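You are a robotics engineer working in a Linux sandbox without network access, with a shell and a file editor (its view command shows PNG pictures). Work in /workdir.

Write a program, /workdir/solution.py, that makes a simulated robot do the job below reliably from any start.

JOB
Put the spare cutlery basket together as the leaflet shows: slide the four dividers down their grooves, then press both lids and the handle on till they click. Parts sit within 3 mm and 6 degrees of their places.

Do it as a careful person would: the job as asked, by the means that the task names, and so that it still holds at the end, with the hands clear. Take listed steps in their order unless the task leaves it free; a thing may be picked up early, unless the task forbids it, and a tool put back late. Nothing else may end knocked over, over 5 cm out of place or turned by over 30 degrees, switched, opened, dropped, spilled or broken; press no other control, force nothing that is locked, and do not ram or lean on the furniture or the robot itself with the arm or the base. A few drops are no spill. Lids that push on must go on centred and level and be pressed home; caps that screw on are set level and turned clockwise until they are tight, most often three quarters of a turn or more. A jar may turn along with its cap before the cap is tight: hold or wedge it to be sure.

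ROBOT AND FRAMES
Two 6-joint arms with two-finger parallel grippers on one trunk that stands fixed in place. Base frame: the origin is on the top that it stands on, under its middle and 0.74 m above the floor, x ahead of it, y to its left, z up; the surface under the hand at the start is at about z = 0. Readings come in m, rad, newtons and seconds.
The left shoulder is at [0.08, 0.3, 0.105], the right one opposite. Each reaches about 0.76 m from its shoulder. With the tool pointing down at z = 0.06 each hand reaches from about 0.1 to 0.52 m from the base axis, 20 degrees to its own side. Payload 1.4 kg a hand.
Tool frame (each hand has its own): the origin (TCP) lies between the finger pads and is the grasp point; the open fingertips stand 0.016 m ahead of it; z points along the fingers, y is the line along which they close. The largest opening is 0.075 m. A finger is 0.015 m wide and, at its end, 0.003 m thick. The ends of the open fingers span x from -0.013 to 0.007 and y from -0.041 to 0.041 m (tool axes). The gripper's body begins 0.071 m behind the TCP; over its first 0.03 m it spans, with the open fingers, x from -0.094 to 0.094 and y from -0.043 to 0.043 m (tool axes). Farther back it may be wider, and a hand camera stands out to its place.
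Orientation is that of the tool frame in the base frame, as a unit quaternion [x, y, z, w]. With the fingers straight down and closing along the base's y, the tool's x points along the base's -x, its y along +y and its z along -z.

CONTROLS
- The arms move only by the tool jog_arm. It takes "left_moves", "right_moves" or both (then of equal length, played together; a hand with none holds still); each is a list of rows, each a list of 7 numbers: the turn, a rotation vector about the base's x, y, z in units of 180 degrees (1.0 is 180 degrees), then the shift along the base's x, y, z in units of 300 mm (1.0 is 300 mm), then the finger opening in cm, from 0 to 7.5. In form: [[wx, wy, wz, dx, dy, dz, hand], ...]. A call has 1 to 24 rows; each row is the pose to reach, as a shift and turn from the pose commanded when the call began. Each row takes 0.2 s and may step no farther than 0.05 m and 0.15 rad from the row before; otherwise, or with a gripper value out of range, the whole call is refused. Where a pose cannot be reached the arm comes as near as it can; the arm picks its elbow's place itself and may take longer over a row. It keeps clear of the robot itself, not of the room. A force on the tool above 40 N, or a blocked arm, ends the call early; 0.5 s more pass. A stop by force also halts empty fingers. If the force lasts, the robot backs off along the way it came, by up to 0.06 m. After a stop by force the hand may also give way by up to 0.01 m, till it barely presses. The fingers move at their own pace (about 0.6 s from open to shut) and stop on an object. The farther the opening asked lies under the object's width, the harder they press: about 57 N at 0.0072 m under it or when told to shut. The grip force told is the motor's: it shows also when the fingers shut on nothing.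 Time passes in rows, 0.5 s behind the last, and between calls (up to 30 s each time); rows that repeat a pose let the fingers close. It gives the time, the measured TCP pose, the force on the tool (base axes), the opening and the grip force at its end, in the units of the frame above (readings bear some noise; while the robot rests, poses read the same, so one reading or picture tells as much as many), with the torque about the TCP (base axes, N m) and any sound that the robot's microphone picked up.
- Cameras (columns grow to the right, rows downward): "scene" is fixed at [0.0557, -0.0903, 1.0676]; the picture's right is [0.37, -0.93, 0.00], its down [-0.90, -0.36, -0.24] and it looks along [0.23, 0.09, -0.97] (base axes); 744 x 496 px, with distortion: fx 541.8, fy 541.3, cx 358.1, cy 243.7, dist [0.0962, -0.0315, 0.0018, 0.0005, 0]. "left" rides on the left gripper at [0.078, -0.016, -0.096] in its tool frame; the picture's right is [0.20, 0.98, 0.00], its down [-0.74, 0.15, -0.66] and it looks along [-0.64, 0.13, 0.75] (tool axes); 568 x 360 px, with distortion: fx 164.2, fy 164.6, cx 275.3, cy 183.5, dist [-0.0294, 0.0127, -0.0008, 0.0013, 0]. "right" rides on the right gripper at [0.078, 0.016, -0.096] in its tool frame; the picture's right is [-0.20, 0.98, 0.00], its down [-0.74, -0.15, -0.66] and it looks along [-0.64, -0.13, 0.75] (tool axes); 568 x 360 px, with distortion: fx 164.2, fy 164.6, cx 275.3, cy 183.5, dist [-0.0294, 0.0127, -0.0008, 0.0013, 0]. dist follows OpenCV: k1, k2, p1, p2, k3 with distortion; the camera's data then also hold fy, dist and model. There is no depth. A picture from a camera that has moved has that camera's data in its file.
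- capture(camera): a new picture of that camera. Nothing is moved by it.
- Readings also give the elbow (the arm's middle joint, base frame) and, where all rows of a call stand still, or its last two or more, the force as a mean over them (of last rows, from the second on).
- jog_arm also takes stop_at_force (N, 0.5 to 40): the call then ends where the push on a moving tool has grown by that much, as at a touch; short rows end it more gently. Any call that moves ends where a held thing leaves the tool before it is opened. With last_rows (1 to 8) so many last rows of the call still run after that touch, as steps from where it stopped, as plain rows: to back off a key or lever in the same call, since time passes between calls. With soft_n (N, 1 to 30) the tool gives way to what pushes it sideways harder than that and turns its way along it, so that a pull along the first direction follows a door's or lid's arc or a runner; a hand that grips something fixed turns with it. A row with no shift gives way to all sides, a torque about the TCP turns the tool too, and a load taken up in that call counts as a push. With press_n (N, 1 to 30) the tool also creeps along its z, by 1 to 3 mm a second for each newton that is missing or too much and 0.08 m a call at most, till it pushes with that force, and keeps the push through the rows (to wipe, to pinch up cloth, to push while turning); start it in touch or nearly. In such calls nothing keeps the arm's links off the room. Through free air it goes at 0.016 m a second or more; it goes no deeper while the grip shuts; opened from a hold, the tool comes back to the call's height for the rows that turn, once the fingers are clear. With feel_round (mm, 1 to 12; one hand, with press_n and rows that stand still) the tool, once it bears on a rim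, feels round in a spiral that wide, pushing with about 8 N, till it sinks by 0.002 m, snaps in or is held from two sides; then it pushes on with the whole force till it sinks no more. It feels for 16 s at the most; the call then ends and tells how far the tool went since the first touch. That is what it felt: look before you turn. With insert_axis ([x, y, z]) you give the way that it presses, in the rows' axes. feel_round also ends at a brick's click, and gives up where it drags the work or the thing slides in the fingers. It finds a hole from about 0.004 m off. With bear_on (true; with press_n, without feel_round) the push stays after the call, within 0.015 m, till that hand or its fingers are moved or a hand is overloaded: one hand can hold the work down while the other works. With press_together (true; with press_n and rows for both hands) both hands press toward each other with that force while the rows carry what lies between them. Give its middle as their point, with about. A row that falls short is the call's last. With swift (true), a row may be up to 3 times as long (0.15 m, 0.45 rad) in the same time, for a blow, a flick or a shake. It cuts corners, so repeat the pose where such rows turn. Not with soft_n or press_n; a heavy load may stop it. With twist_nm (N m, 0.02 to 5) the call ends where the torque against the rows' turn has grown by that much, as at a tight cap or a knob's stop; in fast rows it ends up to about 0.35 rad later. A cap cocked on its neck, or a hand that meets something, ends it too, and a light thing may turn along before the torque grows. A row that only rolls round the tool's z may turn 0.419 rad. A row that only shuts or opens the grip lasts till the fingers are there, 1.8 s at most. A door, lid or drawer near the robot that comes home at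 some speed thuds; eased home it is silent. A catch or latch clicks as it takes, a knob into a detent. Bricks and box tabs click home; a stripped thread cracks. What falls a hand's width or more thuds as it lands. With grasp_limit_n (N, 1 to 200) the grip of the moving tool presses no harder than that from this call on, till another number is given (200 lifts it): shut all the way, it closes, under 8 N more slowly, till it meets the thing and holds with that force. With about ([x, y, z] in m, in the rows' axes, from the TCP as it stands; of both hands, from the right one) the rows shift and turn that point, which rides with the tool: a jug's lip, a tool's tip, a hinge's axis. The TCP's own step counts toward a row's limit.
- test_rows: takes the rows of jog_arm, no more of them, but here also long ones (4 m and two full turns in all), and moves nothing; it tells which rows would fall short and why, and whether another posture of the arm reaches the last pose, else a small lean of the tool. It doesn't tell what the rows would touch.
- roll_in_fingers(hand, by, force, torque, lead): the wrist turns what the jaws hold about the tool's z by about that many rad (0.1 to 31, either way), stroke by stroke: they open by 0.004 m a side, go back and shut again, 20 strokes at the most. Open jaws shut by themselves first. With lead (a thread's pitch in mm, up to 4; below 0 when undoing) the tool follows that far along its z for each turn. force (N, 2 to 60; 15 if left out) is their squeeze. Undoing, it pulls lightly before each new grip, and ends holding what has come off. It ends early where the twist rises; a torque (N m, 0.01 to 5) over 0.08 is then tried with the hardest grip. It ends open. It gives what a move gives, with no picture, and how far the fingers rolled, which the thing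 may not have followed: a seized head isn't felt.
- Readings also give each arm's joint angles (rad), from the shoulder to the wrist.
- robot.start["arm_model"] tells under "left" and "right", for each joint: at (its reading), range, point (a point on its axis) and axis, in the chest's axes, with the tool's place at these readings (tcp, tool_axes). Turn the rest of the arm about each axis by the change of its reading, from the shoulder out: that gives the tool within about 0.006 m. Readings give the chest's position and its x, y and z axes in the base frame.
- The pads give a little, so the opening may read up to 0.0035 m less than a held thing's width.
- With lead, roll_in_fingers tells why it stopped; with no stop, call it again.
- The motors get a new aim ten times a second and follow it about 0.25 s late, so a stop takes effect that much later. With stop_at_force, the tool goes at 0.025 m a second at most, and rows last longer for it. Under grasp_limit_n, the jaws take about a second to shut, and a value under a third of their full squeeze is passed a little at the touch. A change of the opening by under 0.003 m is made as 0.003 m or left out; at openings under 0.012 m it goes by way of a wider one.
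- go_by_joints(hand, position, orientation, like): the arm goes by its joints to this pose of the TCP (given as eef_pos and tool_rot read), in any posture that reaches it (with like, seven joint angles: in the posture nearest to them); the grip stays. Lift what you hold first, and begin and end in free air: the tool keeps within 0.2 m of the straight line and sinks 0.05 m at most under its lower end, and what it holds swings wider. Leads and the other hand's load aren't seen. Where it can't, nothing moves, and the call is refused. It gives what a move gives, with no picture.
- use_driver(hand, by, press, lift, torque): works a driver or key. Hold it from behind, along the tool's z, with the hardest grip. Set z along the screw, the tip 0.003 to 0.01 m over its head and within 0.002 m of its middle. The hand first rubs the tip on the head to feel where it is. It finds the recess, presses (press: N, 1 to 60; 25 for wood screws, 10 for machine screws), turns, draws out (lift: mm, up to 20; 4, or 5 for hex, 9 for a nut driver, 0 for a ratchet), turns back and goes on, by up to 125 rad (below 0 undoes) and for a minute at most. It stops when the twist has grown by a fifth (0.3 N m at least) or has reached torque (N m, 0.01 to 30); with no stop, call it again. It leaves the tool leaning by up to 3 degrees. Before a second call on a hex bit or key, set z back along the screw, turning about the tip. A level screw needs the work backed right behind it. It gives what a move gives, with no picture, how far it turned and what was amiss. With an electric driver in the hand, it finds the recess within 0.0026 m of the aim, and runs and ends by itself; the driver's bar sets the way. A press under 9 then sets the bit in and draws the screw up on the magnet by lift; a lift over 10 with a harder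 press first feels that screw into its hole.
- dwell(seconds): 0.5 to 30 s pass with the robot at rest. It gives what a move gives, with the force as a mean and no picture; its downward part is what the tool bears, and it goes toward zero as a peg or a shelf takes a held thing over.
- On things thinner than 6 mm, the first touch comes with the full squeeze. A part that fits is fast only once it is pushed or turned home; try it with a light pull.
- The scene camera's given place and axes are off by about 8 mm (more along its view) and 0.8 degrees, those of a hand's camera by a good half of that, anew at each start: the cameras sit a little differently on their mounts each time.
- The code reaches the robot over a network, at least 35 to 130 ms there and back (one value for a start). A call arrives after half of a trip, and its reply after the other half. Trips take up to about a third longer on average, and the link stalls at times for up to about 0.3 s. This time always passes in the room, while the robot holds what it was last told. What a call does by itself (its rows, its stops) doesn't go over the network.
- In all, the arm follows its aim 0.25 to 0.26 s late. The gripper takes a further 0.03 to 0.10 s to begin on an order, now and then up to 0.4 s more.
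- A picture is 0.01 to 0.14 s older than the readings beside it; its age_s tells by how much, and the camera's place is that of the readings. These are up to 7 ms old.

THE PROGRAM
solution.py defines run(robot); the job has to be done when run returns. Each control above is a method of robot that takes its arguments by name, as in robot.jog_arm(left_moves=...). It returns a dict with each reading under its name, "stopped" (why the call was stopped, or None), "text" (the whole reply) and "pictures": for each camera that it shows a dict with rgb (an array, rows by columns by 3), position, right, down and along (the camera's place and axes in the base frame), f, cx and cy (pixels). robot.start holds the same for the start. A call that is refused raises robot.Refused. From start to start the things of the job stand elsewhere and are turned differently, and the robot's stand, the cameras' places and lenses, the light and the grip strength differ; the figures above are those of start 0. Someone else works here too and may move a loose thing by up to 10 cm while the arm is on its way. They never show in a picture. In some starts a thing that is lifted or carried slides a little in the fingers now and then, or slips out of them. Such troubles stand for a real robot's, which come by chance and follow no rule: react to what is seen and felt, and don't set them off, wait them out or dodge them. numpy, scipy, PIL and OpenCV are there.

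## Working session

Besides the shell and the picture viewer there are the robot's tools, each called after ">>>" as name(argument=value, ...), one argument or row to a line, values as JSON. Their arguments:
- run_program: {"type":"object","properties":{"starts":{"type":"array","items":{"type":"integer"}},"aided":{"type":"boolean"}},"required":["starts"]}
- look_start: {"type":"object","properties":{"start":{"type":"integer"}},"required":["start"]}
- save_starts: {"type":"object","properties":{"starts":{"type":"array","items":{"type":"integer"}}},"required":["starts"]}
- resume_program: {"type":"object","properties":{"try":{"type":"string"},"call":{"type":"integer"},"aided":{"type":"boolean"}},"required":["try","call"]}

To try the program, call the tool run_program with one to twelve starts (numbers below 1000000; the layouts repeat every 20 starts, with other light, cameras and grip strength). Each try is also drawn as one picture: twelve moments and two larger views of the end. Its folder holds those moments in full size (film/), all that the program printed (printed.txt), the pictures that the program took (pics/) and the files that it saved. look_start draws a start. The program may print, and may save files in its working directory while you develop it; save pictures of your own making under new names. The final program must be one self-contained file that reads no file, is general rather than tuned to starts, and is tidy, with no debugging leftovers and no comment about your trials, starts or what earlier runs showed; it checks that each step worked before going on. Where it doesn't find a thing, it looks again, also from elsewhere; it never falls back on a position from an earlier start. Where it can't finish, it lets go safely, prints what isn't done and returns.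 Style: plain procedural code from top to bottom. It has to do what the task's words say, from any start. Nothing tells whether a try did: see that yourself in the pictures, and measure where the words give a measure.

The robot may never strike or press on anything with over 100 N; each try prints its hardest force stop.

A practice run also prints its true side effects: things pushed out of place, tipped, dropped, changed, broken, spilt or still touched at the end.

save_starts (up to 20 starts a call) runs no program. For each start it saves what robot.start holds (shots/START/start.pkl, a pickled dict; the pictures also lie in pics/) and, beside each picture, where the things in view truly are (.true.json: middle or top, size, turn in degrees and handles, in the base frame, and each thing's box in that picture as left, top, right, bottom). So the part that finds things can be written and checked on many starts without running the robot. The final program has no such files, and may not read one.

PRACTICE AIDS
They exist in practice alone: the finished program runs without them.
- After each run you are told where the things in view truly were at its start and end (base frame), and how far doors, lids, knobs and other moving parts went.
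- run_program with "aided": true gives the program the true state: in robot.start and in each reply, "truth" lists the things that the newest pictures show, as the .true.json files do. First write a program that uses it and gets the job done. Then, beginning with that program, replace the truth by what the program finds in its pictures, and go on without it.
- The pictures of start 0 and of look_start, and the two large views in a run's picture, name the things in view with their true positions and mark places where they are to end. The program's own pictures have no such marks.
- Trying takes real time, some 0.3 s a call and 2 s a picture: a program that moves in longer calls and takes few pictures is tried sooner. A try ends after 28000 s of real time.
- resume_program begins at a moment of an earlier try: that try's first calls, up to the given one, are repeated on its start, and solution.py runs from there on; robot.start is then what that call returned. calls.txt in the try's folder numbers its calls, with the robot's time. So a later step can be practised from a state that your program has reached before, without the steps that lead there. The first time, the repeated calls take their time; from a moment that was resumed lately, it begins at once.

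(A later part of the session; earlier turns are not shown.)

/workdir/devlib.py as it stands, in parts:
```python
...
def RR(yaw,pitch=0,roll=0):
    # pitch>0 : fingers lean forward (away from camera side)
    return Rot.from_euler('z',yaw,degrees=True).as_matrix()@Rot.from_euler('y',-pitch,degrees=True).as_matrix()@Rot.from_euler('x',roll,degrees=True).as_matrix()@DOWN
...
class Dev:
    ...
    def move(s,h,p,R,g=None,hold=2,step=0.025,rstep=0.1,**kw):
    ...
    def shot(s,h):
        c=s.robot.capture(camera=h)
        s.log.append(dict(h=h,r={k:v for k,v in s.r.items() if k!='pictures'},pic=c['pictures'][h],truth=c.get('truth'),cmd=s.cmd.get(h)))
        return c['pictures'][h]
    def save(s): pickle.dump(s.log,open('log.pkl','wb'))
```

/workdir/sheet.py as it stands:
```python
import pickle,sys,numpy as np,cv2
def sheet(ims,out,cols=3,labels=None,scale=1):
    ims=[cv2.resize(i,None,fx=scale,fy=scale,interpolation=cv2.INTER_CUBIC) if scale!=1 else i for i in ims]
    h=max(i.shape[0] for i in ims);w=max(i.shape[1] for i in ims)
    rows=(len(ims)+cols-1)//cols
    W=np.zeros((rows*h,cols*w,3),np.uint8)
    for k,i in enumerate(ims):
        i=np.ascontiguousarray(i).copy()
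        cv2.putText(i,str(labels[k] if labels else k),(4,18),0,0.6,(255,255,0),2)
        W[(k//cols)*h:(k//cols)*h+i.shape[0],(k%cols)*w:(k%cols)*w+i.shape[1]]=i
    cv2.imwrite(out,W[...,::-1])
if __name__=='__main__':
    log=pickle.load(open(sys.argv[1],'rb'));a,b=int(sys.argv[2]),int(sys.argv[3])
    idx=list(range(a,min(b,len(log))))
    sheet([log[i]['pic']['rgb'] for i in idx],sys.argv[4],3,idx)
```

View /workdir/v/a.png

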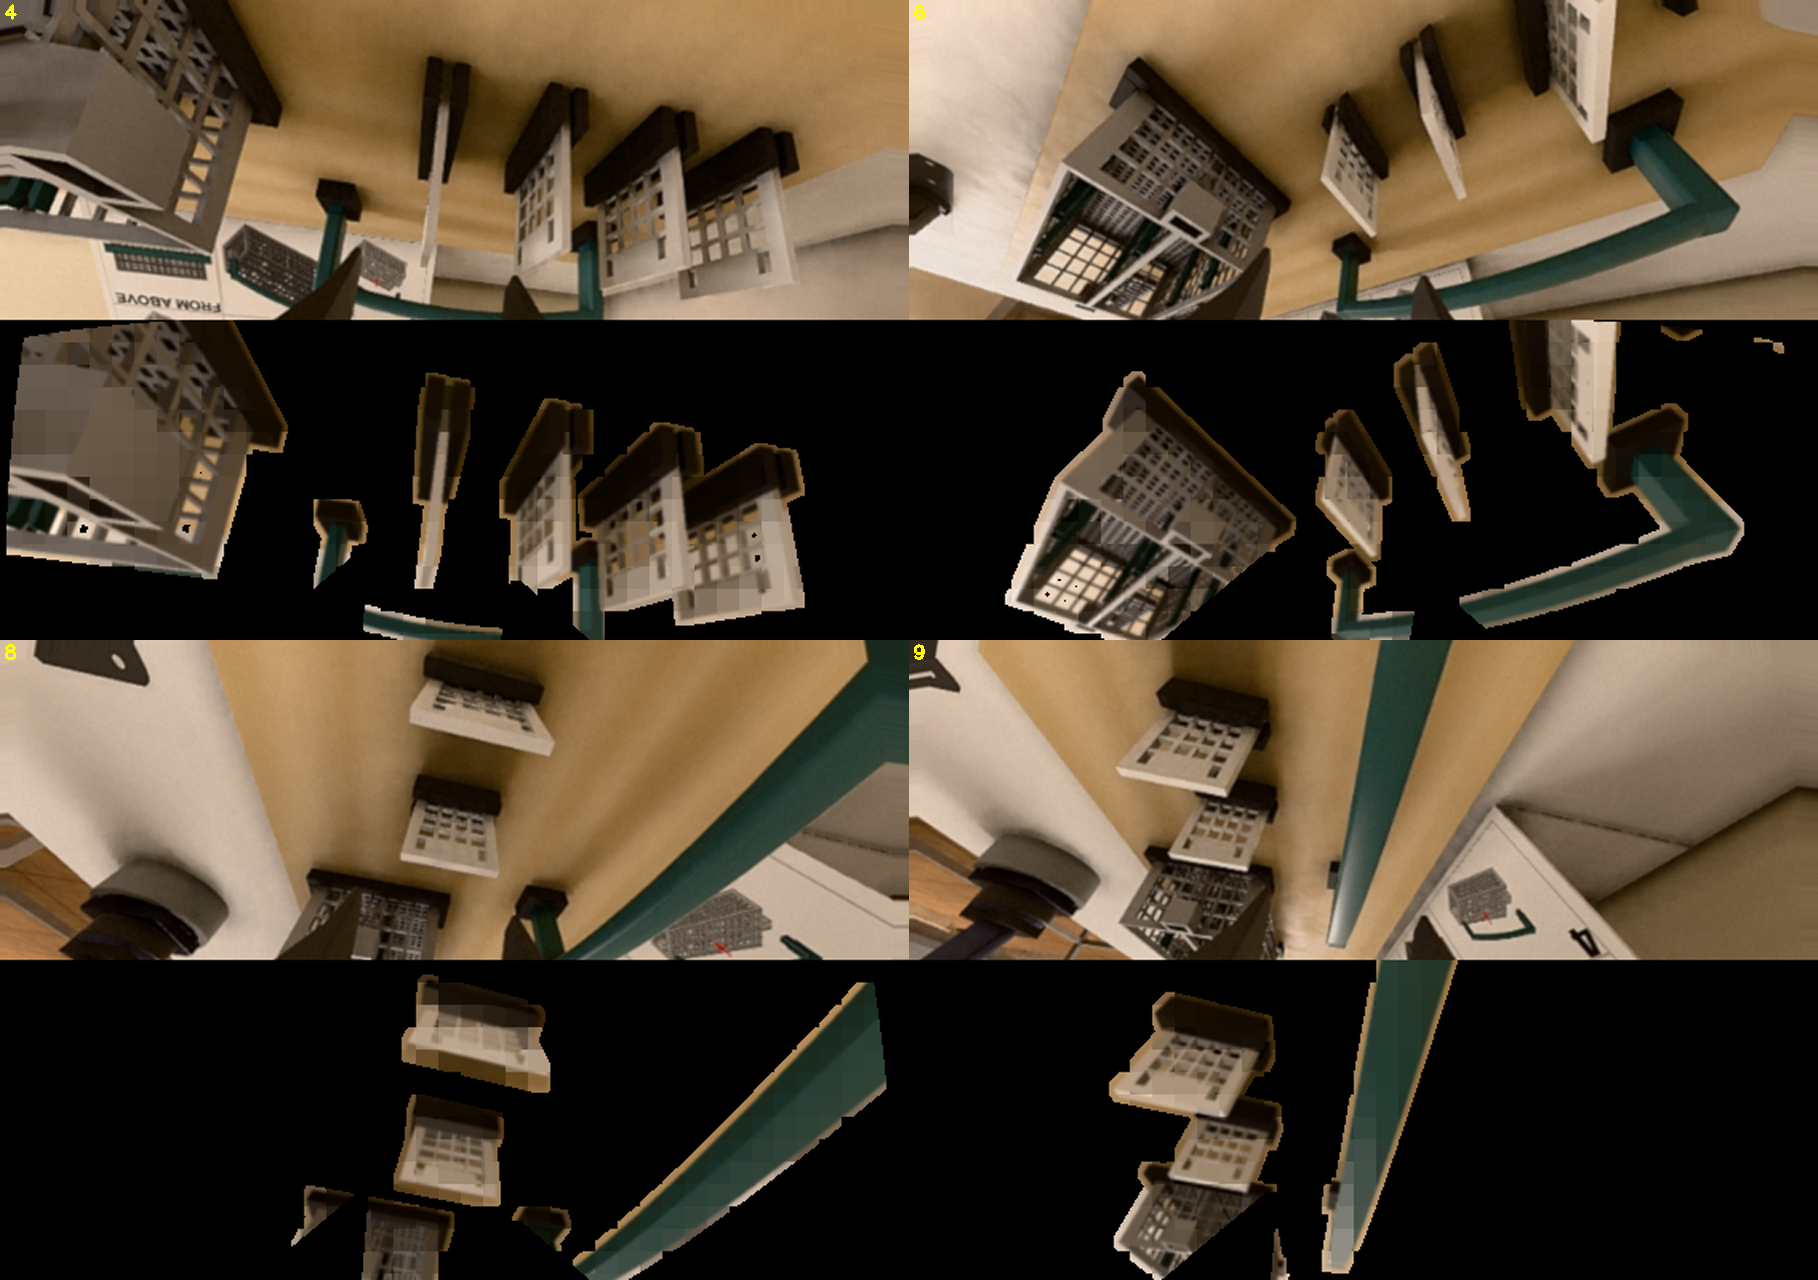

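```bash
cd /workdir; cat > body.py <<'EOF'
def run(robot):
    d=Dev(robot)
    t=robot.start['truth']
    t=t['things'] if isinstance(t,dict) else t
    S=np.array([x['centre'] for x in t if x['name']=='basket shell'][0]);S[2]=0
    rec=[]
    def note(h,tag): rec.append((tag,h,d.cmd[h],{k:v for k,v in d.r.items() if k not in('pictures','truth')}))
    try:
        for h in ('left','right'):
            p,R=d.cmd[h]; d.move(h,[p[0],p[1],0.145],RR(0,8)); d.move(h,[p[0],p[1],0.2],RR(0,25))
        # fingers against the table, seen by both cameras
        d.move('left',[0.3,0.1,0.22],RR(-60,30)); d.move('right',[0.3,-0.02,0.22],RR(60,30))
        for g in (7.5,3.5,0):
            d.move('left',*d.cmd['left'],g=g,hold=4);d.move('right',*d.cmd['right'],g=g,hold=4); d.shot('left');d.shot('right')
        d.move('left',[0.3,0.06,0.19],RR(0,30),g=2); d.move('right',[0.3,-0.02,0.2],RR(90,30),g=2); d.shot('left');d.shot('right')
        d.move('left',[0.3,0.25,0.2],RR(0,25));
        d.move('right',[0.35,-0.2,0.16],RR(90,10),g=0)
        # small corrections
        p=S+[0.11,-0.13,0.15]
        d.move('right',p,RR(90,10))
        for ax in range(3):
            for s in (1,1,1,1,-1,-1,-1,-1,-1,-1,1,1):
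                p=p.copy();p[ax]+=s*0.001; d.move('right',p,RR(90,10),hold=1); note('right','fine')
        p=S+[0.16,-0.11,0.07]
        d.move('right',p+[0,0,0.06],RR(90,10));d.move('right',p,RR(90,10))
        for z in (0.05,0.045,0.04,0.035,0.03,0.02,0.01,0.0,-0.01,0.01,0.03,0.05):
            p[2]=z; d.move('right',p.copy(),RR(90,10)); note('right','press'); print(d.r['right_wrist_torque'])
        r=robot.jog_arm(right_moves=[[0,0,0,0,0,-0.005/0.3,0]]*15,press_n=20,insert_axis=[0,0,-1]); print(r['text'])
        r=robot.dwell(seconds=0.5);print(r['text'])
        r=robot.jog_arm(right_moves=[[0,0,0,0,0,0.03/0.3,0]]*3); print(r['text'])
        r=robot.jog_arm(right_moves=[[0,0,0,0,0,-k*0.005/0.3,0] for k in range(1,12)],stop_at_force=5); print(r['text'])
        r=robot.jog_arm(right_moves=[[0,0,0,0,0,0.03/0.3,0]]*3); print(r['text'])
    finally: d.save(); pickle.dump(rec,open('rec.pkl','wb'))
EOF
cat devlib.py body.py > solution.py
```

```text
(no output)
```

>>> run_program(
  starts=[4],
  aided=true,
)

```text
start 4: the program ran to its end; ended at 95 s after 80 calls; force stops 0; side effects: none; picture: runs/006_start4/film.png
truly, at the start (base frame, m): basket divider middle [0.293, 0.185, 0.061], turned -90.0 degrees; basket divider middle [0.293, 0.24, 0.061], turned -90.0 degrees; basket divider middle [0.293, 0.295, 0.061], turned -90.0 degrees; basket divider middle [0.293, 0.35, 0.061], turned -90.0 degrees; grid lid middle [0.278, -0.295, 0.035], turned -90.0 degrees; grid lid middle [0.368, -0.295, 0.035], turned -90.0 degrees; bow handle middle [0.388, 0.225, 0.073], turned -90.0 degrees; basket kit board middle [0.313, -0.015, 0.022], turned -90.0 degrees; basket shell middle [0.243, -0.015, 0.067], turned -90.0 degrees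; basket leaflet middle [0.595, -0.005, 0.133], turned -90.0 degrees
truly, at the end (base frame, m): basket divider middle [0.293, 0.185, 0.061], turned -90.0 degrees; basket divider middle [0.293, 0.24, 0.061], turned -90.0 degrees; basket divider middle [0.293, 0.295, 0.061], turned -90.0 degrees; basket divider middle [0.293, 0.35, 0.061], turned -90.0 degrees; grid lid middle [0.278, -0.295, 0.035], turned -90.0 degrees; grid lid middle [0.368, -0.295, 0.035], turned -90.0 degrees; bow handle middle [0.388, 0.225, 0.073], turned -90.0 degrees; basket kit board middle [0.313, -0.015, 0.022], turned -90.0 degrees; basket shell middle [0.243, -0.015, 0.067], turned -90.0 degrees; basket leaflet middle [0.595, -0.005, 0.133], turned -90.0 degrees
 0.02
left_grip_force: 0.2
left_joint angles: [0.229, -0.288, 0.0, 1.772, 1.225, 1.669, 0.216]
left_elbow: [0.006, 0.3122, 0.3578]
right_eef_pos: [0.4022, -0.1236, 0.0396]
right_tool_rot: [-0.702, 0.706, 0.058, 0.074]
right_contact_force: [-6.6, -2.9, 1.2]
right_mean force: [-7.1, -3.63, 1.53]
right_wrist_torque: [0.04, -0.03, -0.05]
right_finger_gap: 0.0
right_grip_force: 45.2
right_joint angles: [0.51, 0.447, 0.0, 1.599, 0.984, 1.421, -1.047]
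right_elbow: [0.177, -0.2349, 0.343]
right joints allow a turn about the tool's z of: [3.316, -0.873]
chest position: [-0.0001, -0.0001, 0.105]
chest axes: [[1.0, 0.0, 0.0], [0.0, 1.0, 0.0], [0.0, 0.0, 1.0]]
t: 94.1
left_eef_pos: [0.3008, 0.2509, 0.2029]
left_tool_rot: [-0.004, 0.976, -0.001, 0.22]
left_contact_force: [0.2, -0.2, -0.3]
left_wrist_torque: [0.03, 0.01, -0.02]
left_finger_gap: 0.02
left_grip_force: 0.0
left_joint angles: [0.23, -0.288, 0.0, 1.772, 1.225, 1.67, 0.216]
left_elbow: [0.0058, 0.3129, 0.3579]
right_eef_pos: [0.4016, -0.1242, 0.0424]
right_tool_rot: [-0.701, 0.707, 0.058, 0.071]
right_contact_force: [-1.9, -0.6, 1.1]
right_wrist_torque: [0.01, 0.04, -0.03]
right_finger_gap: 0.0
right_grip_force: 45.4
right_joint angles: [0.508, 0.447, 0.0, 1.587, 1.004, 1.421, -1.045]
right_elbow: [0.177, -0.2349, 0.343]
right joints allow a turn about the tool's z of: [3.316, -0.873]
chest position: [-0.0001, -0.0001, 0.105]
chest axes: [[1.0, 0.0, 0.0], [0.0, 1.0, 0.0], [0.0, 0.0, 1.0]]
stopped in row 2 (right hand): the force on the tool changed by as much as was asked; the commanded pose now lies on the row's line, as far along as the tool got
t: 95.3
left_eef_pos: [0.3007, 0.2508, 0.2029]
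left_tool_rot: [-0.004, 0.976, -0.001, 0.22]
left_contact_force: [-0.3, -0.1, 0.8]
left_mean force: [0.06, 0.02, -0.31]
left_wrist_torque: [-0.02, 0.05, 0.0]
left_finger_gap: 0.02
left_grip_force: 0.1
left_joint angles: [0.23, -0.288, 0.0, 1.772, 1.225, 1.67, 0.216]
left_elbow: [0.0058, 0.3129, 0.3579]
right_eef_pos: [0.4008, -0.125, 0.0651]
right_tool_rot: [-0.703, 0.706, 0.063, 0.058]
right_contact_force: [-1.1, -1.2, -1.3]
right_mean force: [-2.25, -1.54, -2.02]
right_wrist_torque: [0.03, 0.0, 0.01]
right_finger_gap: 0.0
right_grip_force: 45.5
right_joint angles: [0.508, 0.454, 0.0, 1.485, 1.126, 1.419, -1.054]
right_elbow: [0.1782, -0.2341, 0.342]
right joints allow a turn about the tool's z of: [3.316, -0.873]
chest position: [-0.0001, -0.0001, 0.105]
chest axes: [[1.0, 0.0, 0.0], [0.0, 1.0, 0.0], [0.0, 0.0, 1.0]]
```

```bash
cd /workdir; R=$(ls -d runs/* | tail -1); sed -n 17,200p $R/printed.txt | grep -v -e ^left_ -e chest -e elbow -e "joints allow" | cut -c1-200; python3 sheet.py $R/log.pkl 0 9 v/a.png
```

```text
left hand out of reach, approached as far as the arm can: row 9 (row 9: the arm would meet the other arm; short by 0.006 m and 0.14 rad)
right_eef_pos: [0.2987, -0.0208, 0.2214]
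right_tool_rot: [-0.48, 0.838, 0.127, 0.227]
right_contact_force: [-0.1, 0.2, 1.8]
right_wrist_torque: [0.0, 0.0, 0.0]
right_finger_gap: 0.0
right_grip_force: 44.9
right_joint angles: [0.841, 0.106, 0.0, 1.365, 1.152, 1.475, -0.175]
left [0.3  0.06 0.19] err mm [ 0.2 12.6  8.1] deg [  0.2   0.3 -18.9] None [-0.5, 1.5, -1.0] 0.02 0.0 
right [ 0.3  -0.02  0.2 ] err mm [ 7.9 -0.1  5.9] deg [ 0.8 -1.6 -1.5] None [-0.4, -2.9, -1.3] 0.02 0.7 
left [0.3  0.25 0.2 ] err mm [1.3 0.3 3. ] deg [-0.2 -0.4  0.3] None [1.4, -1.0, 1.5] 0.02 0.0 
right [ 0.35 -0.2   0.16] err mm [-0.8  2.1 -0.7] deg [ 0.3 -0.1 -0.3] None [1.5, 2.1, 0.5] 0.0 45.8 
right [ 0.353 -0.145  0.15 ] err mm [-1.7 -1.   0.7] deg [0.3 0.2 0. ] None [-0.6, -1.6, -0.6] 0.0 45.3 
right [ 0.354 -0.145  0.15 ] err mm [-2.2 -1.   0.9] deg [0.3 0.1 0. ] None [-2.4, -1.2, -0.7] 0.0 45.5 
right [ 0.355 -0.145  0.15 ] err mm [-1.9  0.1  0.1] deg [0.3 0.2 0. ] None [-1.6, -1.4, -1.3] 0.0 45.1 
right [ 0.356 -0.145  0.15 ] err mm [-2.9  0.2  0.1] deg [0.3 0.2 0. ] None [-1.7, -1.0, -1.4] 0.0 45.1 
right [ 0.357 -0.145  0.15 ] err mm [-2.7 -0.3  0.2] deg [ 0.5  0.1 -0.1] None [-1.7, -0.7, -1.5] 0.0 44.9 
right [ 0.356 -0.145  0.15 ] err mm [-2.1 -0.4  0.4] deg [0.1 0.2 0. ] None [-2.0, -0.9, -2.3] 0.0 45.6 
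right [ 0.355 -0.145  0.15 ] err mm [-1.6 -0.4  0.6] deg [-0.   0.2  0.1] None [-2.9, -1.3, -1.5] 0.0 45.1 
right [ 0.354 -0.145  0.15 ] err mm [-0.7 -0.4  0.8] deg [-0.   0.2  0.1] None [-1.3, -1.0, -0.9] 0.0 45.5 
right [ 0.353 -0.145  0.15 ] err mm [-0.1 -0.2  0.8] deg [-0.   0.2  0.1] None [0.4, -0.8, 0.1] 0.0 45.5 
right [ 0.352 -0.145  0.15 ] err mm [0.5 0.8 0.4] deg [-0.   0.4  0.1] None [2.7, -0.3, 1.6] 0.0 45.1 
right [ 0.351 -0.145  0.15 ] err mm [0.3 1.2 0. ] deg [-0.   0.4  0.1] None [2.0, 0.7, 1.5] 0.0 45.5 
right [ 0.352 -0.145  0.15 ] err mm [-0.6  0.9  0. ] deg [-0.   0.4  0.1] None [2.2, 0.3, 1.5] 0.0 45.0 
right [ 0.353 -0.145  0.15 ] err mm [-1.1  0.3  0.2] deg [-0.   0.4 -0. ] None [-0.5, -0.3, -1.3] 0.0 45.1 
right [ 0.353 -0.144  0.15 ] err mm [-1.2 -0.5  0.2] deg [-0.   0.4  0.1] None [-1.8, -0.6, -1.3] 0.0 45.1 
right [ 0.353 -0.143  0.15 ] err mm [-1.7 -0.9  0.2] deg [-0.   0.4  0.1] None [-1.0, -0.9, 0.2] 0.0 45.4 
right [ 0.353 -0.142  0.15 ] err mm [-1.2 -0.4  1.4] deg [0.1 0.2 0.1] None [-1.5, -1.6, -1.9] 0.0 45.2 
right [ 0.353 -0.141  0.15 ] err mm [-0.3 -1.4  0.5] deg [-0.   0.2  0.1] None [-1.0, -0.6, -1.3] 0.0 45.6 
right [ 0.353 -0.142  0.15 ] err mm [-0.3 -0.5  0.5] deg [-0.   0.2  0.1] None [-1.1, -0.3, -0.3] 0.0 45.0 
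right [ 0.353 -0.143  0.15 ] err mm [-0.2  0.2  0.6] deg [ 0.1  0.3 -0.1] None [-0.3, -0.7, 0.2] 0.0 45.2 
right [ 0.353 -0.144  0.15 ] err mm [-0.1  0.9  0.6] deg [ 0.1  0.3 -0.1] None [-0.3, 0.8, -0.4] 0.0 44.9 
right [ 0.353 -0.145  0.15 ] err mm [0.  1.7 0.6] deg [ 0.1  0.3 -0.1] None [0.6, 0.3, -0.4] 0.0 45.3 
right [ 0.353 -0.146  0.15 ] err mm [0.5 1.9 0.7] deg [ 0.1  0.3 -0.1] None [1.4, 1.2, 0.7] 0.0 45.1 
right [ 0.353 -0.147  0.15 ] err mm [-0.2  2.7 -0.1] deg [-0.   0.4 -0. ] None [2.2, 1.7, 0.5] 0.0 45.0 
right [ 0.353 -0.146  0.15 ] err mm [-0.7  2.1 -1. ] deg [-0.1  0.5 -0. ] None [-3.7, -1.6, -3.1] 0.0 44.9 
right [ 0.353 -0.145  0.15 ] err mm [-0.2  1.5 -1. ] deg [-0.   0.4  0.1] None [0.1, -0.5, -0.3] 0.0 45.5 
right [ 0.353 -0.145  0.151] err mm [-0.3  1.5 -1.9] deg [-0.   0.4  0.1] None [-1.0, -1.2, -0.5] 0.0 45.2 
right [ 0.353 -0.145  0.152] err mm [-0.1  1.1 -1.4] deg [-0.   0.4 -0. ] None [0.0, 0.1, -1.5] 0.0 45.5 
right [ 0.353 -0.145  0.153] err mm [-0.1  1.1 -2.4] deg [-0.   0.4 -0. ] None [-1.2, -0.4, -1.2] 0.0 44.9 
right [ 0.353 -0.145  0.154] err mm [ 0.   1.4 -1.7] deg [-0.   0.2  0.1] None [-1.5, -0.1, -1.4] 0.0 45.3 
right [ 0.353 -0.145  0.153] err mm [ 0.2  1.1 -0.7] deg [-0.   0.2 -0.1] None [-2.7, -1.0, -1.9] 0.0 45.0 
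right [ 0.353 -0.145  0.152] err mm [0.3 1.5 0. ] deg [0.1 0.2 0.1] None [1.0, 0.9, 1.3] 0.0 45.1 
right [ 0.353 -0.145  0.151] err mm [0.1 0.7 0.7] deg [-0.   0.2 -0.1] None [1.9, 0.9, 1.0] 0.0 45.2 
right [ 0.353 -0.145  0.15 ] err mm [0.6 1.5 0.7] deg [0.1 0.2 0.1] None [0.6, 0.7, 1.1] 0.0 45.1 
right [ 0.353 -0.145  0.149] err mm [ 0.2  0.9 -0.8] deg [-0.   0.4 -0. ] None [1.7, 1.2, 1.0] 0.0 45.0 
right [ 0.353 -0.145  0.148] err mm [ 0.5  1.4 -0.1] deg [0.1 0.3 0.1] None [1.4, 0.2, 1.6] 0.0 45.2 
right [ 0.353 -0.145  0.149] err mm [ 0.1  1.7 -1. ] deg [0.1 0.3 0.1] None [1.6, 1.4, -0.1] 0.0 45.9 
right [ 0.353 -0.145  0.15 ] err mm [ 0.1  1.7 -2. ] deg [0.1 0.3 0.1] None [1.0, 0.6, -0.1] 0.0 44.9 
right [ 0.403 -0.125  0.13 ] err mm [-0.8  0.4  0.5] deg [-0.   0.2 -0.1] None [-3.3, -0.2, -1.0] 0.0 45.7 
right [ 0.403 -0.125  0.07 ] err mm [0.1 1.3 3.2] deg [ 0.1  0.1 -0.1] None [-0.6, -0.2, 0.9] 0.0 45.2 
right [ 0.403 -0.125  0.05 ] err mm [-0.7  0.9  1.8] deg [ 0.1  0.1 -0.1] None [0.1, -0.1, 0.3] 0.0 45.0 
[0.01, 0.06, -0.03]
right [ 0.403 -0.125  0.045] err mm [-0.4  1.1  2.3] deg [ 0.1  0.  -0.1] None [-0.4, 1.0, 1.2] 0.0 44.9 
[-0.04, 0.03, -0.05]
right [ 0.403 -0.125  0.04 ] err mm [-0.1  1.2  2.6] deg [ 0.1  0.  -0.1] None [-0.9, 0.9, 0.4] 0.0 45.4 
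[0.0, 0.02, -0.03]
right [ 0.403 -0.125  0.035] err mm [-0.4  1.1  4.7] deg [ 0.1 -0.1 -0.1] None [1.4, 1.5, 2.6] 0.0 45.6 
[0.0, -0.02, 0.01]
right [ 0.403 -0.125  0.03 ] err mm [-0.3  1.1  9.4] deg [ 0.1 -0.1 -0.1] None [4.2, 2.1, 6.2] 0.0 45.5 
[-0.04, 0.05, 0.03]
right [ 0.403 -0.125  0.02 ] err mm [-0.8  1.3 19.1] deg [ 0.5 -0.7 -0.2] None [2.2, 1.2, 10.7] 0.0 45.4 
[-0.04, 0.15, 0.03]
right [ 0.403 -0.125  0.01 ] err mm [-0.6  1.  28.7] deg [ 0.6 -0.9 -0.4] None [2.0, 0.9, 14.6] 0.0 45.2 
[-0.01, 0.18, 0.03]
right [ 0.403 -0.125  0.   ] err mm [-0.8  1.2 38.2] deg [ 0.9 -1.4 -0.4] None [-0.2, 0.9, 17.6] 0.0 45.7 
[-0.03, 0.22, 0.03]
right [ 0.403 -0.125 -0.01 ] err mm [-0.7  1.  47.7] deg [ 1.  -1.7 -0.6] None [-0.7, 0.5, 23.7] 0.0 45.5 
[-0.02, 0.27, 0.01]
right [ 0.403 -0.125  0.01 ] err mm [-0.7  0.8 28.7] deg [ 1.  -1.7 -0.6] None [-3.5, -0.2, 12.6] 0.0 45.3 
[-0.02, 0.04, -0.02]
right [ 0.403 -0.125  0.03 ] err mm [-1.6  0.4  9.4] deg [ 0.6 -0.8 -0.2] None [-5.9, -3.6, 2.5] 0.0 45.8 
[0.02, -0.08, -0.07]
right [ 0.403 -0.125  0.05 ] err mm [-1.3  0.7  0.2] deg [-0.   0.1 -0.2] None [-1.4, -1.3, -0.9] 0.0 45.1 
[0.06, -0.06, -0.02]
t: 90.9
right_eef_pos: [0.4024, -0.1242, 0.0379]
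right_tool_rot: [-0.701, 0.707, 0.056, 0.078]
right_contact_force: [-3.2, -1.1, 19.3]
right_mean force: [1.01, 0.68, 15.89]
right_wrist_torque: [-0.02, 0.15, 0.06]
right_finger_gap: 0.0
right_grip_force: 44.8
right_joint angles: [0.508, 0.442, 0.0, 1.613, 0.967, 1.421, -1.047]
t: 92.0
right_eef_pos: [0.4024, -0.1242, 0.038]
right_tool_rot: [-0.701, 0.707, 0.056, 0.078]
right_contact_force: [-2.4, -0.3, 18.8]
right_mean force: [-2.34, -0.81, 19.22]
right_wrist_torque: [0.02, 0.18, 0.0]
right_finger_gap: 0.0
right_grip_force: 45.5
right_joint angles: [0.508, 0.442, 0.0, 1.613, 0.967, 1.421, -1.047]
t: 93.1
right_eef_pos: [0.4022, -0.1236, 0.0396]
right_tool_rot: [-0.702, 0.706, 0.058, 0.074]
right_contact_force: [-6.6, -2.9, 1.2]
right_mean force: [-7.1, -3.63, 1.53]
right_wrist_torque: [0.04, -0.03, -0.05]
right_finger_gap: 0.0
right_grip_force: 45.2
right_joint angles: [0.51, 0.447, 0.0, 1.599, 0.984, 1.421, -1.047]
t: 94.1
right_eef_pos: [0.4016, -0.1242, 0.0424]
right_tool_rot: [-0.701, 0.707, 0.058, 0.071]
right_contact_force: [-1.9, -0.6, 1.1]
right_wrist_torque: [0.01, 0.04, -0.03]
right_finger_gap: 0.0
right_grip_force: 45.4
right_joint angles: [0.508, 0.447, 0.0, 1.587, 1.004, 1.421, -1.045]
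stopped in row 2 (right hand): the force on the tool changed by as much as was asked; the commanded pose now lies on the row's line, as far along as the tool got
t: 95.3
right_eef_pos: [0.4008, -0.125, 0.0651]
right_tool_rot: [-0.703, 0.706, 0.063, 0.058]
right_contact_force: [-1.1, -1.2, -1.3]
right_mean force: [-2.25, -1.54, -2.02]
```

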